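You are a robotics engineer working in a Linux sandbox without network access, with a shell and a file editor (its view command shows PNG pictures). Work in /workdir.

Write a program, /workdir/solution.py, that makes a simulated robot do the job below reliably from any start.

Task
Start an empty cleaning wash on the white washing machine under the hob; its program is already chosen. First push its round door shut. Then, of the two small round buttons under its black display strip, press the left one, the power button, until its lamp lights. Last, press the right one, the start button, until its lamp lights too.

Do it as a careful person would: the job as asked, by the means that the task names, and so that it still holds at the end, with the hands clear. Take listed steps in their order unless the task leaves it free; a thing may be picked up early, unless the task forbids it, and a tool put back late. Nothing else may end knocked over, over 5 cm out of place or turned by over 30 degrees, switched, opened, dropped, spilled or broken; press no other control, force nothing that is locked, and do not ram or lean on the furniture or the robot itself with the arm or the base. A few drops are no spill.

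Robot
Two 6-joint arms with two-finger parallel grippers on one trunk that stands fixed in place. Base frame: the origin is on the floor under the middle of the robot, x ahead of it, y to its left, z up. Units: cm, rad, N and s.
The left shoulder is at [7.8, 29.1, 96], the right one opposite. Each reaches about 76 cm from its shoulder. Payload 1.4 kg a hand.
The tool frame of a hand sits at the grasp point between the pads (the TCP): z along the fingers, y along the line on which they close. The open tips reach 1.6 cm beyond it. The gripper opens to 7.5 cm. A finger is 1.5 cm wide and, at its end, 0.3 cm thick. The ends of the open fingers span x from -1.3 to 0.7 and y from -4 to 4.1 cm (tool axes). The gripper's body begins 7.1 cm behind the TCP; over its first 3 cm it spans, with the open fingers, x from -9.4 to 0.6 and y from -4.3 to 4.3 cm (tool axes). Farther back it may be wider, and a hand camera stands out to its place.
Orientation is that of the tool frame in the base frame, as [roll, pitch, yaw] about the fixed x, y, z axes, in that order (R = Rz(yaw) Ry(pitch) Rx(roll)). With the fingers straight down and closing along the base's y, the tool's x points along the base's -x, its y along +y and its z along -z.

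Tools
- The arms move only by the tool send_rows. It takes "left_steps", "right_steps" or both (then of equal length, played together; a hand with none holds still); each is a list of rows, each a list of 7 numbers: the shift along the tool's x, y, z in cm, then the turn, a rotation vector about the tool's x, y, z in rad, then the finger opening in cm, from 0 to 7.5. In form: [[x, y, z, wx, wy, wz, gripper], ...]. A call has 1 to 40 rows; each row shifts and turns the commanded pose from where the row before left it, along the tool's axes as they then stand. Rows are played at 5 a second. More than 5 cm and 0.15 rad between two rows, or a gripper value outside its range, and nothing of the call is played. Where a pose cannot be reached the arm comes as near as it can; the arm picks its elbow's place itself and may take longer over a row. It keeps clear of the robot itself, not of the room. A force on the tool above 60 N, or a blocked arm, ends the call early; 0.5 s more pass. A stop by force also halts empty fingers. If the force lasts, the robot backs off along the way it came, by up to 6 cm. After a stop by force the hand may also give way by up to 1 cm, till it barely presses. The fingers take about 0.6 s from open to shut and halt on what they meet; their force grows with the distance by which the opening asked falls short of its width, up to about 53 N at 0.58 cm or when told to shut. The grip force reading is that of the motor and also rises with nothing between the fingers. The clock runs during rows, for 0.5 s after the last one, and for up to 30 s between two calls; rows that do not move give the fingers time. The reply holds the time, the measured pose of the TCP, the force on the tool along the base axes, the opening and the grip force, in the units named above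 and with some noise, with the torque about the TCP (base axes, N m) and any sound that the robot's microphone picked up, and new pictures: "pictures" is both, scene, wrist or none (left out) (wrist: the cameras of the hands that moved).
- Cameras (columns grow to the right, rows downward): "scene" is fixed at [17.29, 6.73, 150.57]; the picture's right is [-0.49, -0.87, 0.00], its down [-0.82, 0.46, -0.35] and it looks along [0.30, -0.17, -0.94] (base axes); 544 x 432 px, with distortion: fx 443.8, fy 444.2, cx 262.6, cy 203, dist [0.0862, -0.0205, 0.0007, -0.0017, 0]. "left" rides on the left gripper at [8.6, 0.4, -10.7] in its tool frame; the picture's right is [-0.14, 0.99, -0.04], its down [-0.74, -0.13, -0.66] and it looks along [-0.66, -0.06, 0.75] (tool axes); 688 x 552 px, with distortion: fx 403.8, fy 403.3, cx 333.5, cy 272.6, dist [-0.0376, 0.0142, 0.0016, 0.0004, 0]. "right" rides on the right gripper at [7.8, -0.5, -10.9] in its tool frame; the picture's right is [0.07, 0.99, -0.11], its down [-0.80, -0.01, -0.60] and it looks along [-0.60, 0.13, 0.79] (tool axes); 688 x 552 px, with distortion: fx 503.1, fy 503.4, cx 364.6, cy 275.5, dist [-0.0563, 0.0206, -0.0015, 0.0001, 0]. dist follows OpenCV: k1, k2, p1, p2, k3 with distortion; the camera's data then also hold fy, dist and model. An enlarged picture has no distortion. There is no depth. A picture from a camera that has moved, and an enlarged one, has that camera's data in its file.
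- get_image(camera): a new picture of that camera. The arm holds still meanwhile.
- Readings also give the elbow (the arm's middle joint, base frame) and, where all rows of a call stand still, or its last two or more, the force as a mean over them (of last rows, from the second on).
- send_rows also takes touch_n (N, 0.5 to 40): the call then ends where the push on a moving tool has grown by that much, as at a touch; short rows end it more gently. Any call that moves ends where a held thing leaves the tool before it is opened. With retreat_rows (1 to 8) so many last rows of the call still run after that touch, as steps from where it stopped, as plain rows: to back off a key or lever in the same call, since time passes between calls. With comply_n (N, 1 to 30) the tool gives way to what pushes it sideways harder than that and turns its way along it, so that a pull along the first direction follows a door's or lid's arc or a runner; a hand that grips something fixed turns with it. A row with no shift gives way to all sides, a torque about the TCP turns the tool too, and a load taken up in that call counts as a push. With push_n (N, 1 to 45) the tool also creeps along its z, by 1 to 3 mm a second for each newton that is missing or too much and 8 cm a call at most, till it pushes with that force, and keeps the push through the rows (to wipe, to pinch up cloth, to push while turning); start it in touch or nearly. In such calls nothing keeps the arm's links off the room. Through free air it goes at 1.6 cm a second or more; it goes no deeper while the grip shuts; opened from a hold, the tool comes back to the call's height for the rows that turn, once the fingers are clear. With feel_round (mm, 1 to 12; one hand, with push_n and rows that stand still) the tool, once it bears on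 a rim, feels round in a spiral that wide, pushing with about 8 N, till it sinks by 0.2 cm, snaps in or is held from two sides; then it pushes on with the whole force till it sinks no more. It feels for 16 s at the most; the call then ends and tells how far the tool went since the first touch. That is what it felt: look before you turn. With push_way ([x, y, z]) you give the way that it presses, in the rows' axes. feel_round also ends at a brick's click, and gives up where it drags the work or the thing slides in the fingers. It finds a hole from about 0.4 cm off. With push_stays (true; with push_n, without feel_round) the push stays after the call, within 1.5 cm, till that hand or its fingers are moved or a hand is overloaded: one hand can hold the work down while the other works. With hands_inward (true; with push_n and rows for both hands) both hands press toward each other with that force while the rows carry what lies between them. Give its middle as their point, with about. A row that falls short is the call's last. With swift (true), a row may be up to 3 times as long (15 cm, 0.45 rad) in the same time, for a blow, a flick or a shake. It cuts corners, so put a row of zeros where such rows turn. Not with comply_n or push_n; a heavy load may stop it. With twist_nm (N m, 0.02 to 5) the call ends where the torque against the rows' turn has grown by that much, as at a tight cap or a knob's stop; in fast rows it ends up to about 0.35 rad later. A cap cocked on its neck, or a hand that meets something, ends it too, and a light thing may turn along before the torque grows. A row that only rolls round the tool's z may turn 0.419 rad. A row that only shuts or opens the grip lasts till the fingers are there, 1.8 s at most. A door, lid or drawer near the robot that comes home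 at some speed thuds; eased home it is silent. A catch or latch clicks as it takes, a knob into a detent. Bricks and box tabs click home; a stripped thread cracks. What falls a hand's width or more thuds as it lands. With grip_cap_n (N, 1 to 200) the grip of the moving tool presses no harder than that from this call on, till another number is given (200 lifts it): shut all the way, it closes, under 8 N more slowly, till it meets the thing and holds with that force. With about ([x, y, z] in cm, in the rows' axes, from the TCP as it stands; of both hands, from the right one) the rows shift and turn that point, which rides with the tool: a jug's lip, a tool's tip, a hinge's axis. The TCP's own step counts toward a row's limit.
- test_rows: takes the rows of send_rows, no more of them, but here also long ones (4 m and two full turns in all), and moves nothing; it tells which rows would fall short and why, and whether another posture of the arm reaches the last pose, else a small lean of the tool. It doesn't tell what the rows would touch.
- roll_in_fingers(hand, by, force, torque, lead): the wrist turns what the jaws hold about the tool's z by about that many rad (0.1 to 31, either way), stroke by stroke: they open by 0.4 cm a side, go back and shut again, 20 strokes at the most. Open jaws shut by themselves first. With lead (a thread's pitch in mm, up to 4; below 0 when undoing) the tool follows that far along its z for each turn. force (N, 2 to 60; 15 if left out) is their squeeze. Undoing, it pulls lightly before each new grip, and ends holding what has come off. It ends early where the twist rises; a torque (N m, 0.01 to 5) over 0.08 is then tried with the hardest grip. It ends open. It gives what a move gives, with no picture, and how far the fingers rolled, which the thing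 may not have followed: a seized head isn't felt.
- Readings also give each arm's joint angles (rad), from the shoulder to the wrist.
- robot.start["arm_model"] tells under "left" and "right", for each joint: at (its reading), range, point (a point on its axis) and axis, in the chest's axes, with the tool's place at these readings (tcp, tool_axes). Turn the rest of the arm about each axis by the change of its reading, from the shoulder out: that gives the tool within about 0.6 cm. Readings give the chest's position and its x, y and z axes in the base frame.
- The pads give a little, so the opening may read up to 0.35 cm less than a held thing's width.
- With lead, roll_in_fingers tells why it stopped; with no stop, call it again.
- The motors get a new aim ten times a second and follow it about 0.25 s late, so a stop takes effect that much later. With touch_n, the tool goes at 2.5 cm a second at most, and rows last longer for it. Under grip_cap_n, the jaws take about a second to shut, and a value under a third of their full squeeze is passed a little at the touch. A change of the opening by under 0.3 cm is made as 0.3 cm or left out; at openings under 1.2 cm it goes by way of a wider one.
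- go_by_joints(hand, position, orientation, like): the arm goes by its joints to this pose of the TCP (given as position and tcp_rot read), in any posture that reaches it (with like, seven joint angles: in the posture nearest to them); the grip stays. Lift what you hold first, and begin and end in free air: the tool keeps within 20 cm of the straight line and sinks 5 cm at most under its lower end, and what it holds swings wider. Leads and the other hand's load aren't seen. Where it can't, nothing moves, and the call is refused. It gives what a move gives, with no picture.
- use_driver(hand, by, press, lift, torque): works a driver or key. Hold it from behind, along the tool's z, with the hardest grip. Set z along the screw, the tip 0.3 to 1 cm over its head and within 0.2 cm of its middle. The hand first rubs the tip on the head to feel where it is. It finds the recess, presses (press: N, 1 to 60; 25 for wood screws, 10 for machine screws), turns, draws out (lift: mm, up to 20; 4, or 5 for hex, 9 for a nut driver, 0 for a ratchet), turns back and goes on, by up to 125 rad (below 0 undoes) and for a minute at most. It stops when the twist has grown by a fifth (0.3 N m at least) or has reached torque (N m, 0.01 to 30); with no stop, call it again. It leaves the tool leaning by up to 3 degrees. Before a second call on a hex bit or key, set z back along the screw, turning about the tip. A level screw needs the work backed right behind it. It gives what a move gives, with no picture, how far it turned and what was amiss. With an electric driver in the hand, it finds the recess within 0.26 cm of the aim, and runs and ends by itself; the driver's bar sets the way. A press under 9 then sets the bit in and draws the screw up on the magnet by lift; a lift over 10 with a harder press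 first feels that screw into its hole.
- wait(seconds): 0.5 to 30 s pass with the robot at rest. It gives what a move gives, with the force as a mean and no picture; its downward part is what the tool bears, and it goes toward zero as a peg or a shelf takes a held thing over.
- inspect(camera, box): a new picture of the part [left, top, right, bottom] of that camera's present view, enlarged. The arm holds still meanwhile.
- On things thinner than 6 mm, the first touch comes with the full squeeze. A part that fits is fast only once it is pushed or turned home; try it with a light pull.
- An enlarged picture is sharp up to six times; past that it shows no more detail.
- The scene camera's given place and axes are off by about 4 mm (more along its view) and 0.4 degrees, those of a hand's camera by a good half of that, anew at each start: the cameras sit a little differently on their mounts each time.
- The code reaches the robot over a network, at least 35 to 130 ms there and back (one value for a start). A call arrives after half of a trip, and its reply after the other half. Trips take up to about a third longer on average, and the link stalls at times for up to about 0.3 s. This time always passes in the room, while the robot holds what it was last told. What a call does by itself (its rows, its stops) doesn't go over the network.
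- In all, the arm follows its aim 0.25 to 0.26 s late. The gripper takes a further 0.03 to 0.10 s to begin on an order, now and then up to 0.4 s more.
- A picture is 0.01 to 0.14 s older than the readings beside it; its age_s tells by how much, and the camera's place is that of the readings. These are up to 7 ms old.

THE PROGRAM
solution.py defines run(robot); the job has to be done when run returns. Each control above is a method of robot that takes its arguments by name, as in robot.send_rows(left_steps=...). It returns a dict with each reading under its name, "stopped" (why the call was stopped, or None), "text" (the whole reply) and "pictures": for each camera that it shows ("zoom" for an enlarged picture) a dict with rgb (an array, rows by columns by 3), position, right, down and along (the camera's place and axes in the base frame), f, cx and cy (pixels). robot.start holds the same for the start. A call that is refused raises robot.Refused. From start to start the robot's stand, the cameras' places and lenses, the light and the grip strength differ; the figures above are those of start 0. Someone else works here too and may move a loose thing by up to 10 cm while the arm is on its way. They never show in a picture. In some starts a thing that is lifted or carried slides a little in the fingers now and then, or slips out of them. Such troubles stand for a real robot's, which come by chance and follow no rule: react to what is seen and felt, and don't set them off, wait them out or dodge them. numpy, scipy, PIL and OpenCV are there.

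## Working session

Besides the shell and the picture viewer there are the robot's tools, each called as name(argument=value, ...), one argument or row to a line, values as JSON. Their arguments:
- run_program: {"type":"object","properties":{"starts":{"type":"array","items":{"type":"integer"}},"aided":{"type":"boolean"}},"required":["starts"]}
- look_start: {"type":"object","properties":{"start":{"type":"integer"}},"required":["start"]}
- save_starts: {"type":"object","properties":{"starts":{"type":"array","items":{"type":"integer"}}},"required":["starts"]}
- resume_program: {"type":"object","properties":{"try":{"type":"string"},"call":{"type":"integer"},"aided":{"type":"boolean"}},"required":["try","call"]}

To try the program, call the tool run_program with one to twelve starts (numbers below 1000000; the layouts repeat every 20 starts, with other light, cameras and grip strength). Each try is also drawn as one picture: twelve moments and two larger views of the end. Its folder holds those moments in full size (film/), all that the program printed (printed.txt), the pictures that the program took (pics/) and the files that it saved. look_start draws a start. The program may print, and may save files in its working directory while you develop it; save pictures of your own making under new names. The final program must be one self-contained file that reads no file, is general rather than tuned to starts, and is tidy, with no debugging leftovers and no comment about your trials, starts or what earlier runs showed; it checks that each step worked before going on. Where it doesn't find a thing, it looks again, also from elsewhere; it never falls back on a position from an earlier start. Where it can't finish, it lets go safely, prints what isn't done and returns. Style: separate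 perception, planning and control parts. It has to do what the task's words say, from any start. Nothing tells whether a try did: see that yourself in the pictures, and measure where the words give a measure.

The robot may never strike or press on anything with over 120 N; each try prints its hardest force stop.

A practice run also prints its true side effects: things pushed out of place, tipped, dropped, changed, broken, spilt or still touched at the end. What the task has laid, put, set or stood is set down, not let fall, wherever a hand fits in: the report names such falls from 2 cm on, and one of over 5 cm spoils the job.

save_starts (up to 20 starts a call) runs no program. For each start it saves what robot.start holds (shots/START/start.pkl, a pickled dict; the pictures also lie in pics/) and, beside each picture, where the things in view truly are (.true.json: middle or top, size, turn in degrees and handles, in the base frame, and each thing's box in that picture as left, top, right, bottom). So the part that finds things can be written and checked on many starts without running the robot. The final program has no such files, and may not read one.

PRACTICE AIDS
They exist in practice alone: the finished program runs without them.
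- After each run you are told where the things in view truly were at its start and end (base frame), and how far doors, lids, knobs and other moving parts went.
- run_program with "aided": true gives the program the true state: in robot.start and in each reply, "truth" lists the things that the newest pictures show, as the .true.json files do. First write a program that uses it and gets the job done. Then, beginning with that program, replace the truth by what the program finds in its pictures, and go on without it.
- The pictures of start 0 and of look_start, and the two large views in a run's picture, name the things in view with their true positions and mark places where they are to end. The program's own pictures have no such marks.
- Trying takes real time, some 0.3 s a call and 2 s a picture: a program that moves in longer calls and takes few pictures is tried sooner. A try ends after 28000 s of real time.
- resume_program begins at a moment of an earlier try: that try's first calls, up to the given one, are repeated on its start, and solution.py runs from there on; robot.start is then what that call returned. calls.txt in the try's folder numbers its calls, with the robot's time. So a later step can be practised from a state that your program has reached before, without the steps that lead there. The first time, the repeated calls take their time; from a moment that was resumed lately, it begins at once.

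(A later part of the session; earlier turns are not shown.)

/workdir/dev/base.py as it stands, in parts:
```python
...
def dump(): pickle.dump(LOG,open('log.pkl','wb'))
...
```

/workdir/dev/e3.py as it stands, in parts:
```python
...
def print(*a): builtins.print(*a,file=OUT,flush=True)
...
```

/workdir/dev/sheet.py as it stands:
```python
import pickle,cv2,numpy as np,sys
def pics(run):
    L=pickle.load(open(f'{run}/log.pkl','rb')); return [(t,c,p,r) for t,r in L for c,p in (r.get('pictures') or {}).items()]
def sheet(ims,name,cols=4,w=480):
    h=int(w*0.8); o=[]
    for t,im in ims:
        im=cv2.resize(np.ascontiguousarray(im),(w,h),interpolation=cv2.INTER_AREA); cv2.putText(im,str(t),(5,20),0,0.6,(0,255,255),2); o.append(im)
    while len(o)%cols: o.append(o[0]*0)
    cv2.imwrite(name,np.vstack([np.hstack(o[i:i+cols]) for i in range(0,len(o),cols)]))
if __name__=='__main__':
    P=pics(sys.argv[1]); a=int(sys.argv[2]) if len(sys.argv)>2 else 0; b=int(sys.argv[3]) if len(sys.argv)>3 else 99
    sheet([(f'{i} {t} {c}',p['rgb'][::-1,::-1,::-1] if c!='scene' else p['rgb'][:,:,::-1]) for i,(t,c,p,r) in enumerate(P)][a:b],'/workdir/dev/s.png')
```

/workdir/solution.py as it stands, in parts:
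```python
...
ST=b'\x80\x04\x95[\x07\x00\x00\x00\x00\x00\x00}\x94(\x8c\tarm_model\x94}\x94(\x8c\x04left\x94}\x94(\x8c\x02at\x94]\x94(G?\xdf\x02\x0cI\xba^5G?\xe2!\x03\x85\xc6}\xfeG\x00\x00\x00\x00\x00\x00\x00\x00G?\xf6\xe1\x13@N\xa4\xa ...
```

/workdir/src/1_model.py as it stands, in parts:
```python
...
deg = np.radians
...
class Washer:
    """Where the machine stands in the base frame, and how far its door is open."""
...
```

View /workdir/dev/s.png

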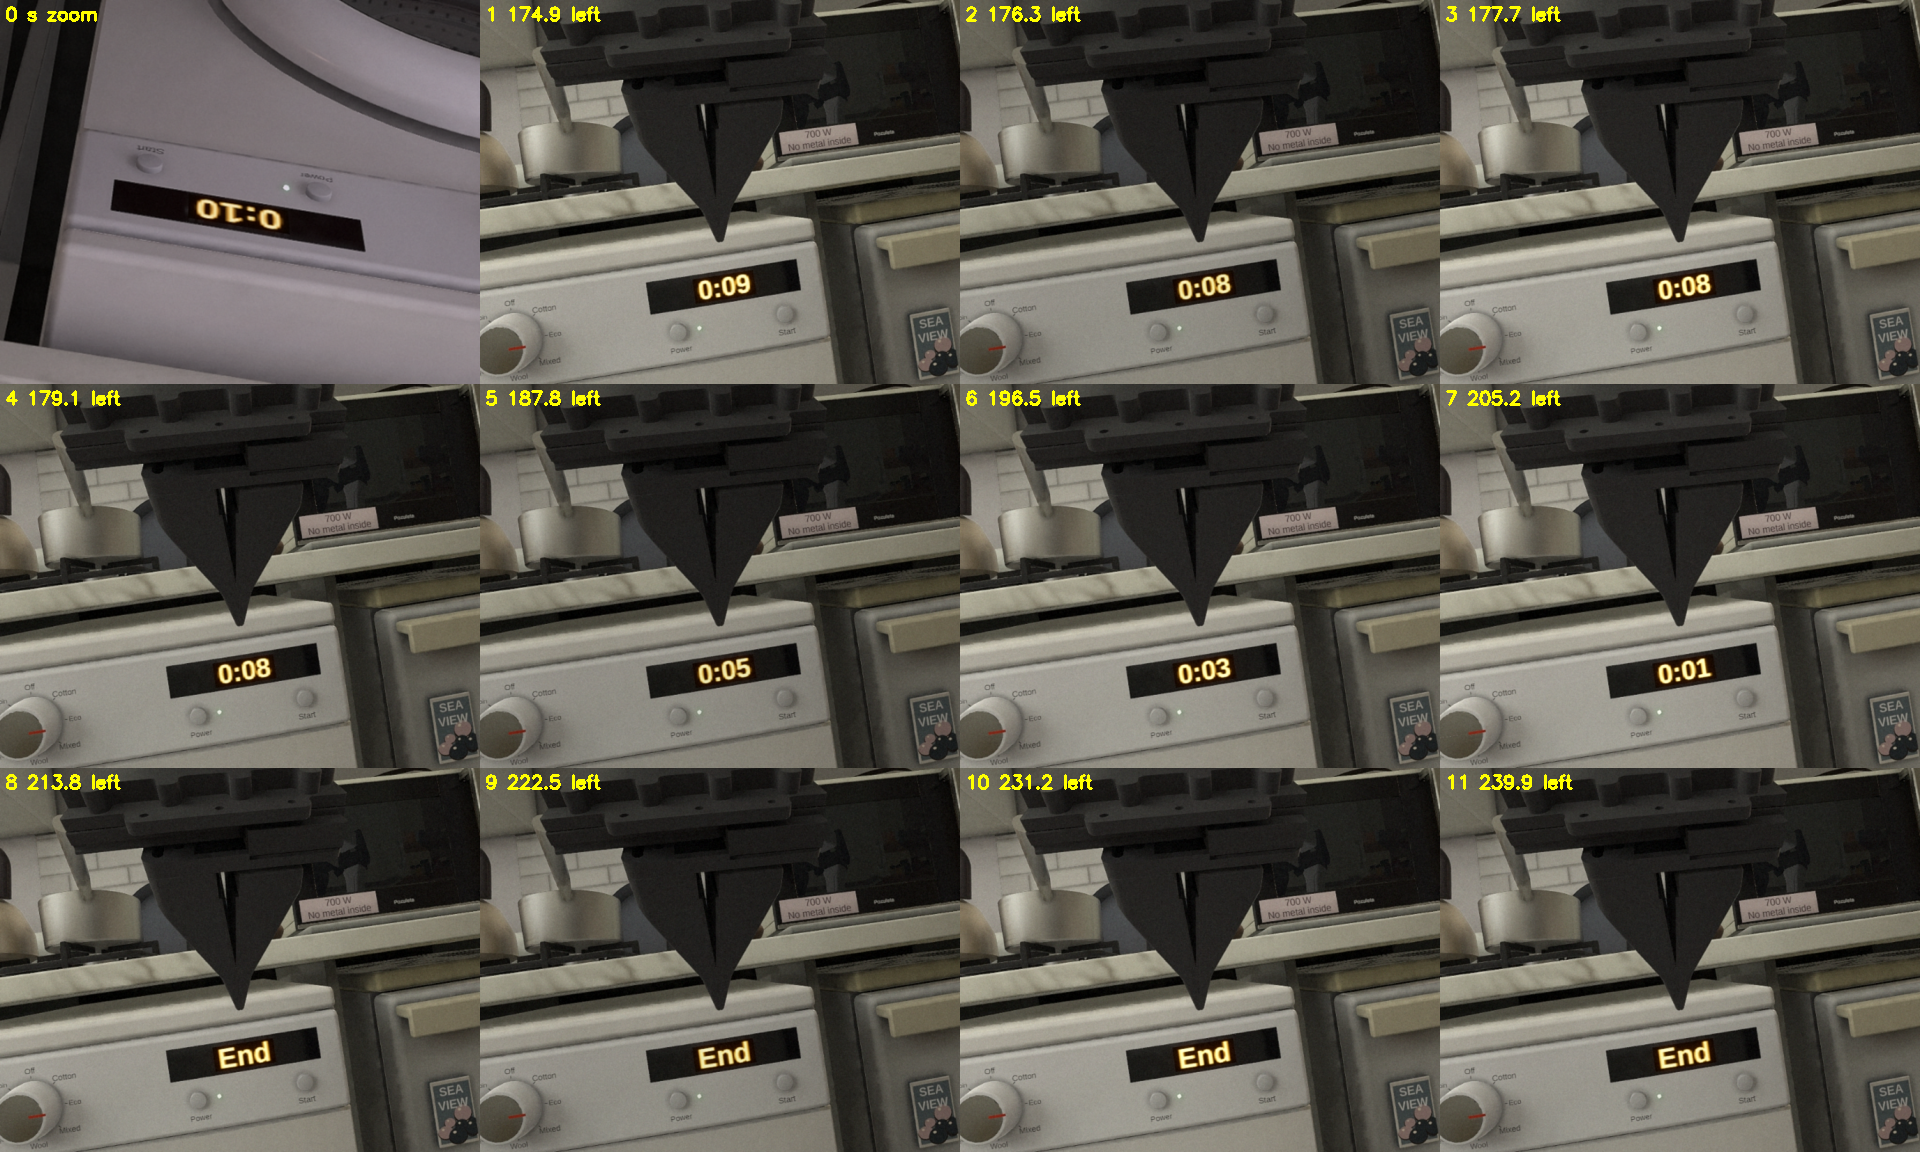

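```bash
cd /workdir && python3 - <<'E'
import sys; sys.path.insert(0,'dev')
from sheet import *
P=pics('runs/010_start0')
g=lambda i:P[i][2]['rgb'][::-1,::-1,::-1].astype(float)
A=np.mean([g(i) for i in (3,4,5,6,7)],0);B=np.mean([g(i) for i in (8,9,10,11)],0)
B*=A.mean()/B.mean()
D=np.clip(128+8*(A-B),0,255).astype(np.uint8)
Q=pics('runs/009_start0')
sheet([('run',A.astype(np.uint8)[340:540,240:500]),('diff',D[340:540,240:500]),('diff',D),('zoom',P[0][2]['rgb'][:,:,::-1])],'dev/s.png',2,900)
E
```

```text
(no output)
```

View /workdir/dev/s.png

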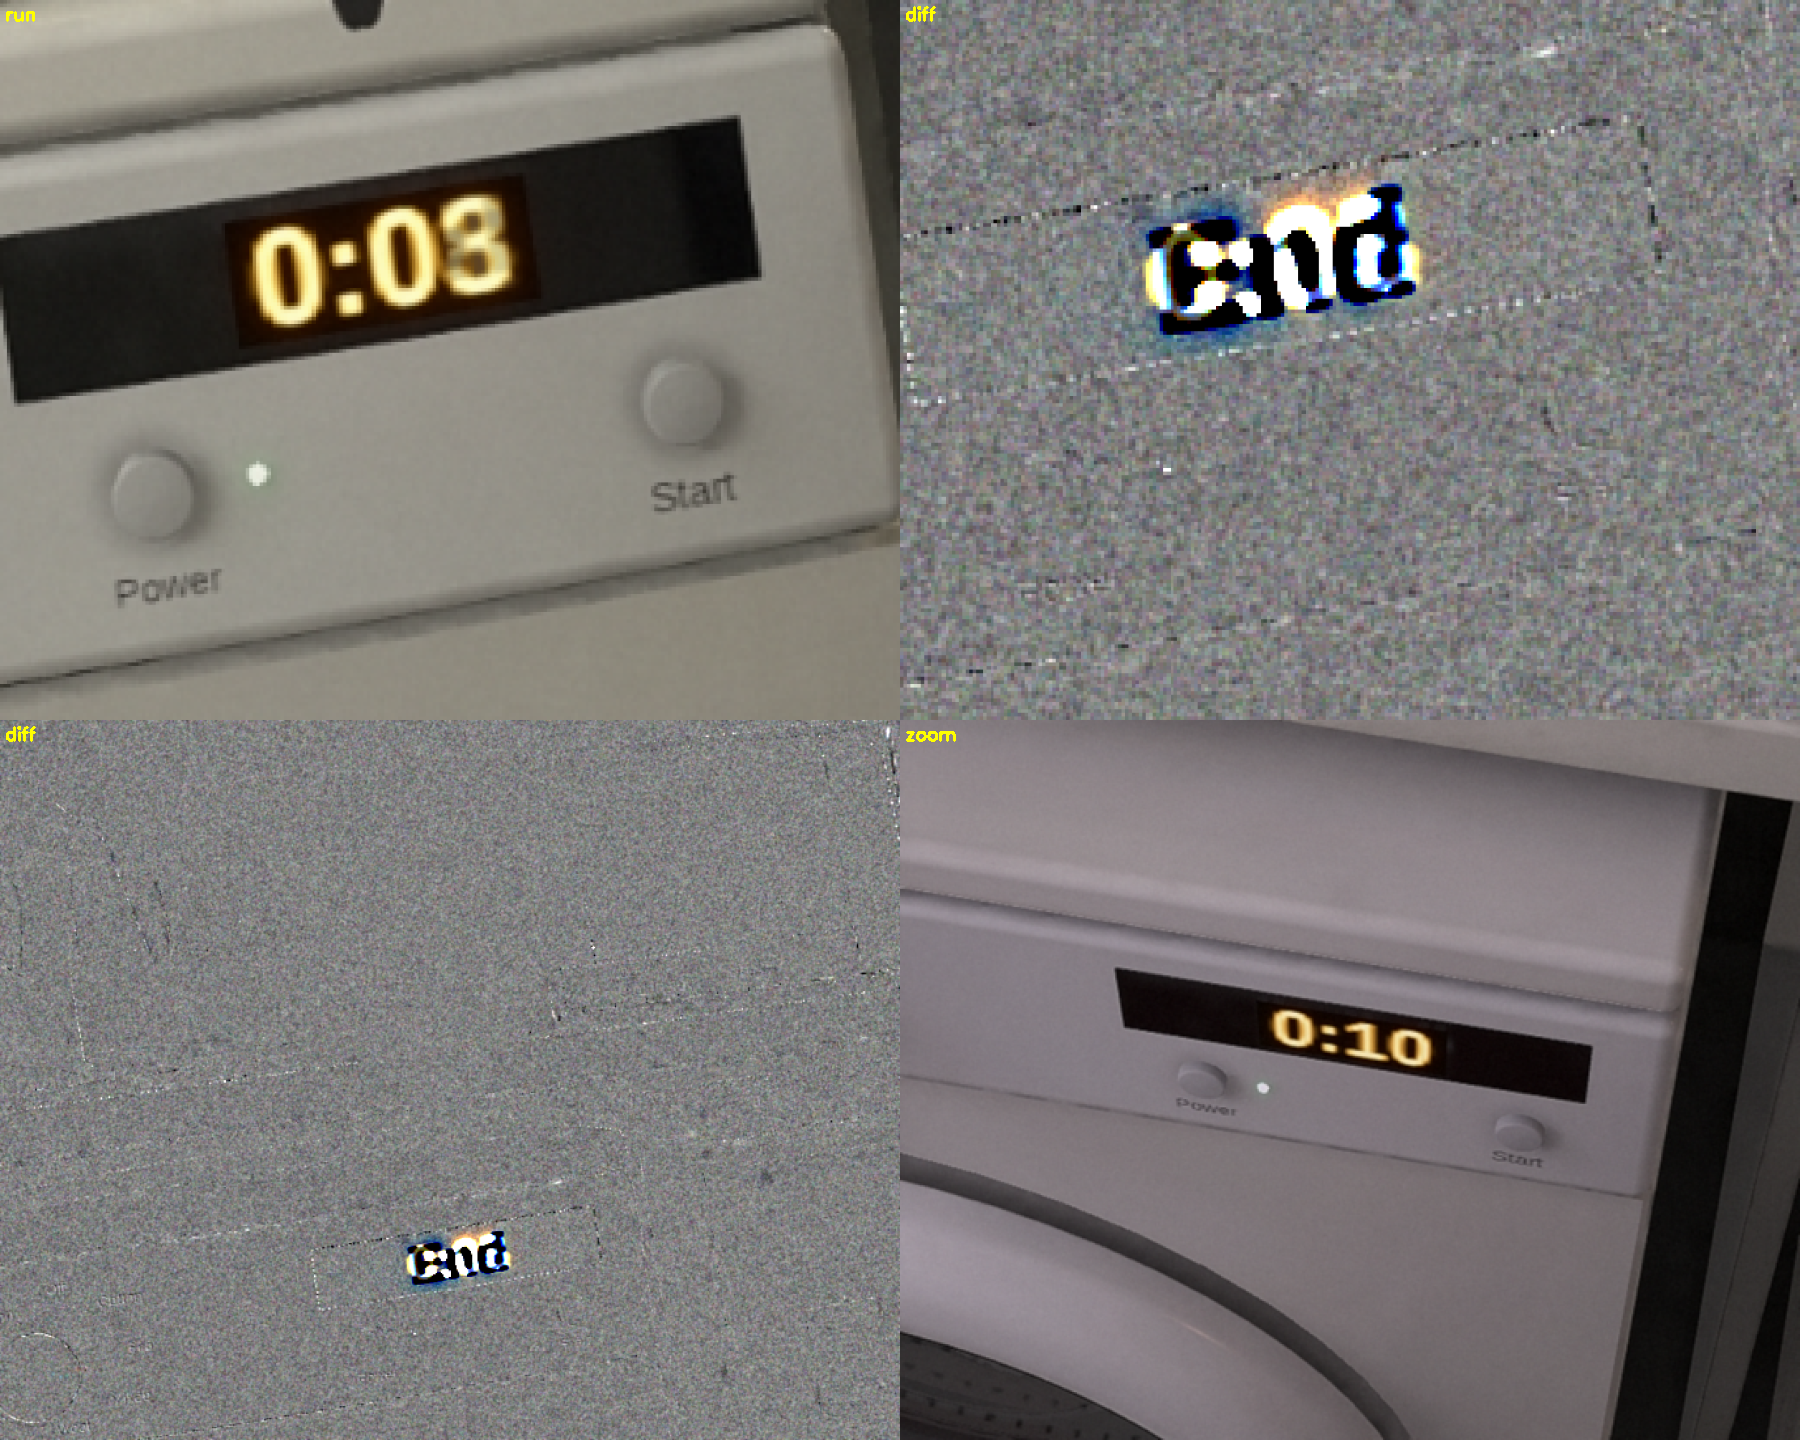

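```bash
cd /workdir && cat > dev/e5.py <<'E'

import pickle
def run(robot):
    LOG=[]
    st=pickle.loads(ST)
    class R:
        start=dict(robot.start); 
        def __getattr__(s,n): return getattr(robot,n)
    r=R()
    for k in st: r.start.setdefault(k,st[k])
    W=Washer(np.array([63.79,-11.86,75.7]),deg(-39.7))
    def show(x):
        print(x['time'],x.get('heard'),x['left_force'],[t['now'] for t in x['truth'] if 'button' in t['name']], [l for l in x['text'].split('\n') if not l.startswith(('left','right','time','chest'))])
        LOG.append((str(x['time']),robot.get_image(camera='left')))
    for i in range(3): show(robot.wait(seconds=2.5))
    show(robot.send_rows(left_steps=[[0,0,-1,0,0,0,0]]*6))
    show(robot.send_rows(left_steps=[[0,0,1,0,0,0,0]]*5+[[0,0,.2,0,0,0,0]]*5))
    show(robot.wait(seconds=1))
    show(robot.send_rows(left_steps=[[0,0,-1,0,0,0,0]]*6+[[-1,0,-1,0,0,0,0]]*4))
    for i in range(4): show(robot.wait(seconds=7))
    pickle.dump(LOG,open('log.pkl','wb'))
E
python3 - <<'E'
import pickle,cv2,numpy as np
s=pickle.load(open('/workdir/shots/0/start.pkl','rb'))
d={k:s[k] for k in ('arm_model','chest position','chest axes')}
open('/workdir/solution.py','w').write(''.join(open('/workdir/'+f).read() for f in ('src/1_model.py','src/3_planning.py','src/4_control.py','dev/e5.py'))+'\nST=%r\n'%pickle.dumps(d))
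a=cv2.imread('/workdir/runs/009_start0/film/11_169s.png').astype(float);b=cv2.imread('/workdir/runs/009_start0/film/08_123s.png').astype(float)
cv2.imwrite('/workdir/dev/s0.png',cv2.resize(np.clip(128+4*(a-b),0,255).astype(np.uint8),None,fx=2,fy=2))
E
```

```text
(no output)
```

resume_program(
  try="009_start0",
  call=105,
  aided=true,
)

```text
start 0: the program ran to its end; ended at 209 s after 22 calls; force stops 0; side effects: none; picture: runs/011_start0/film.png
truly, at the start (base frame, cm): washing machine door middle [65.6, 9.4, 43.9], turned to 30.0 degrees (shut 0.0, open 130.0); washing machine power button middle [63.6, -11.7, 75.7], slid to -0.0 (shut 0.0, open 0.2); washing machine start button middle [56.9, -19.8, 75.7], slid to -0.0 (shut 0.0, open 0.2); washing machine program dial middle [73.0, 0.7, 77.3], turned to 90.0 degrees (shut 0.0, open 315.0); quilted pot grip middle [68.7, -28.2, 92.6]; microwave door middle [54.8, -50.1, 105.2], turned to 0.0 degrees (shut 0.0, open 95.0); seaside fridge magnet middle [49.6, -39.8, 65.6], turned -130.0 degrees
truly, at the end (base frame, cm): washing machine door middle [73.1, -0.4, 43.9], turned to 0.0 degrees (shut 0.0, open 130.0); washing machine power button middle [63.6, -11.7, 75.7], slid to -0.0 (shut 0.0, open 0.2); washing machine start button middle [56.9, -19.8, 75.7], slid to -0.0 (shut 0.0, open 0.2); washing machine program dial middle [73.0, 0.7, 77.3], turned to 90.0 degrees (shut 0.0, open 315.0); quilted pot grip middle [68.7, -28.2, 92.6]; seaside fridge magnet middle [49.6, -39.8, 65.6], turned -130.0 degrees; microwave door middle [54.8, -50.1, 105.2], turned to 0.0 degrees (shut 0.0, open 95.0); microwave power dial middle [39.8, -65.4, 110.3], turned to 180.0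 degrees (shut 0.0, open 180.0); microwave timer dial middle [39.8, -65.4, 100.3], turned to 0.0 degrees (shut 0.0, open 240.0); gas hob back left knob middle [86.3, -30.8, 92.7], turned to 0.0 degrees (shut 0.0, open 160.0); purple fridge magnet middle [43.2, -47.5, 51.6], turned -130.0 degrees
truly, parts that move: washing machine door turns from 0 (shut) to 130 (open) degrees: 30 at the start, -0 to 30 on the way, 0 at the end; washing machine power button slides from 0 (shut) to 2 (open) mm: -0 at the start, -0 to 2 on the way, -0 at the end; washing machine start button slides from 0 (shut) to 2 (open) mm: -0 at the start, -0 to 2 on the way, -0 at the end; washing machine program dial turns from 0 (shut) to 315 (open) degrees: 90 at the start, 90 to 90 on the way, 90 at the end; microwave door turns from 0 (shut) to 95 (open) degrees: 0 at the start, 0 to 0 on the way, 0 at the end; washing machine soap drawer slides from 0 (shut) to 200 (open) mm: 0 at the start, 0 to 0 on the way, 0 at the end; washing machine drum turns from 0 (shut) to 120 (open) degrees: 0 at the start, 0 to 0 on the way, 0 at the end; microwave power dial turns from 0 (shut) to 180 (open) degrees: 180 at the start, 180 to 180 on the way, 180 at the end
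163.3 None [-7.8, 6.3, 4.4] [-0.0, 0.2] []
166.5 None [-7.6, 5.6, 4.0] [-0.0, 0.2] []
169.6 None [-6.7, 6.2, 3.6] [-0.0, 0.2] []
171.5 None [2.6, -3.4, -5.0] [-0.0, -0.0] []
174.2 click [-9.8, 10.1, 7.2] [-0.0, 0.2] ['heard: click']
175.9 None [-9.2, 9.1, 7.3] [-0.0, 0.2] []
178.6 None [2.9, -2.6, -2.1] [-0.0, -0.0] []
186.2 None [2.8, -2.0, -3.9] [-0.0, -0.0] []
193.9 None [2.6, -2.0, -3.7] [-0.0, -0.0] []
201.6 None [2.3, -1.4, -3.2] [-0.0, -0.0] []
209.3 None [2.6, -1.6, -3.5] [-0.0, -0.0] []
```

View /workdir/dev/s0.png

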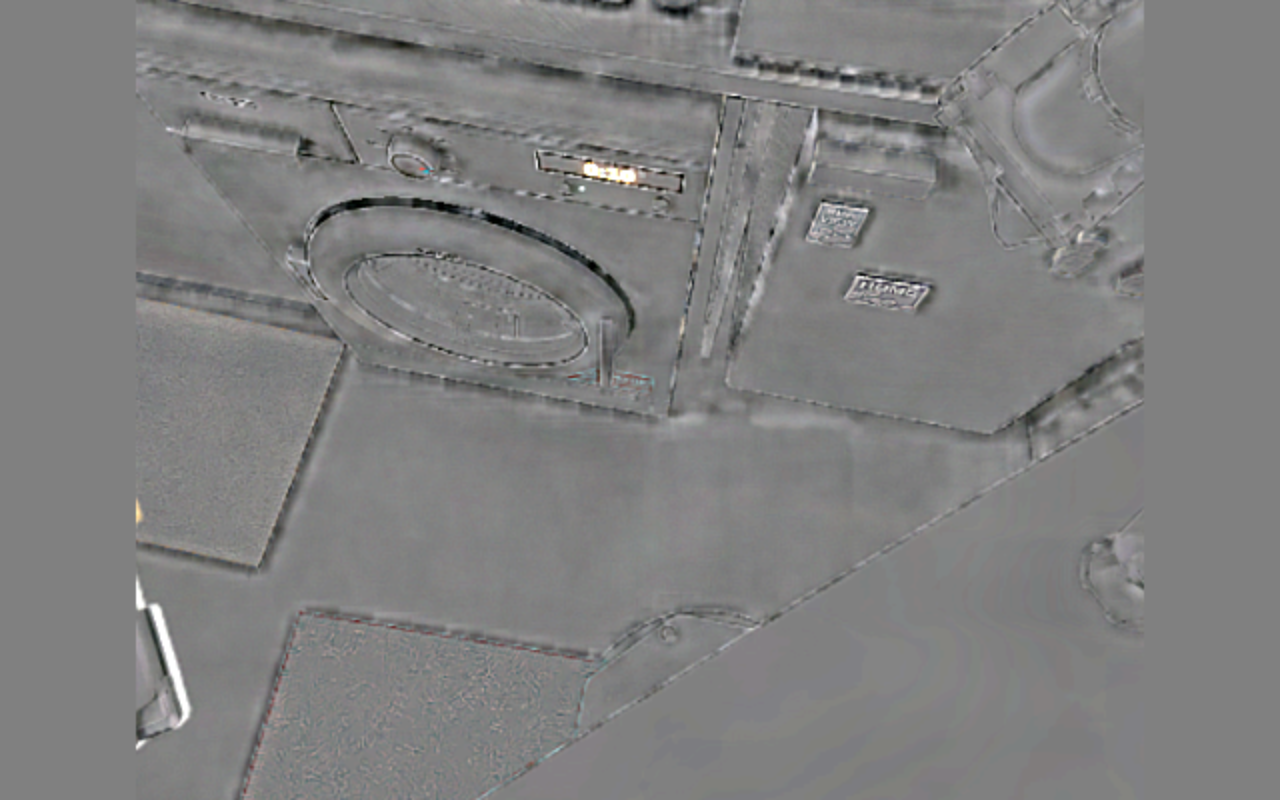

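```bash
cd /workdir && python3 dev/sheet.py runs/011_start0
```

```text
(no output)
```

View /workdir/dev/s.png

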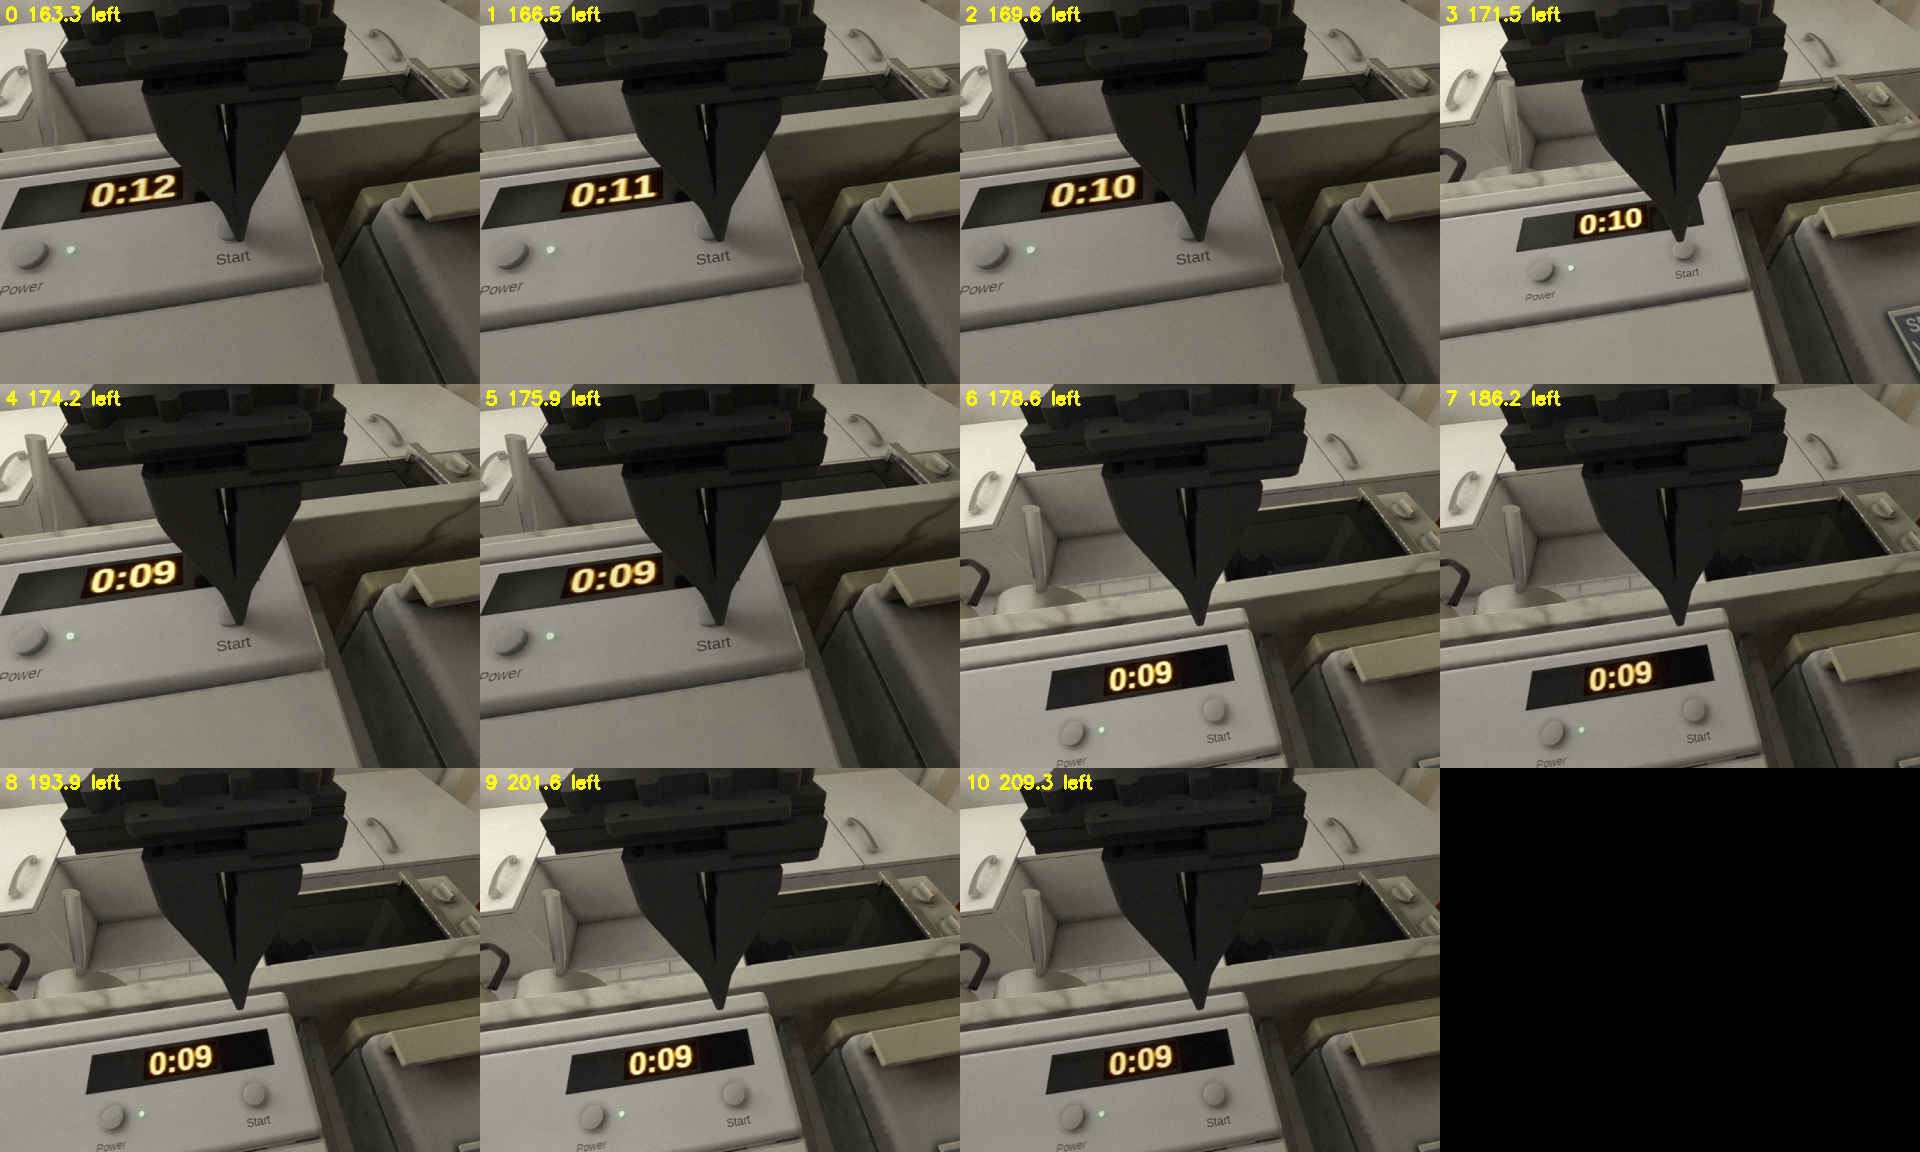

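```bash
cd /workdir && python3 - <<'E'
import sys; sys.path.insert(0,'dev')
from sheet import *
ims=[]
for r,idx in (('009_start0',(3,4,5,7,8,10)),('009_start18',(3,4,5,7,8,10,11)),('009_start2',(3,4,5))):
    P=pics('runs/'+r)
    ims+=[(f'{r[4:]} {i} {P[i][0]} {P[i][1]}',P[i][2]['rgb'][::-1,::-1,::-1]) for i in idx]
sheet(ims,'dev/s.png',4,490)
E
```

```text
(no output)
```

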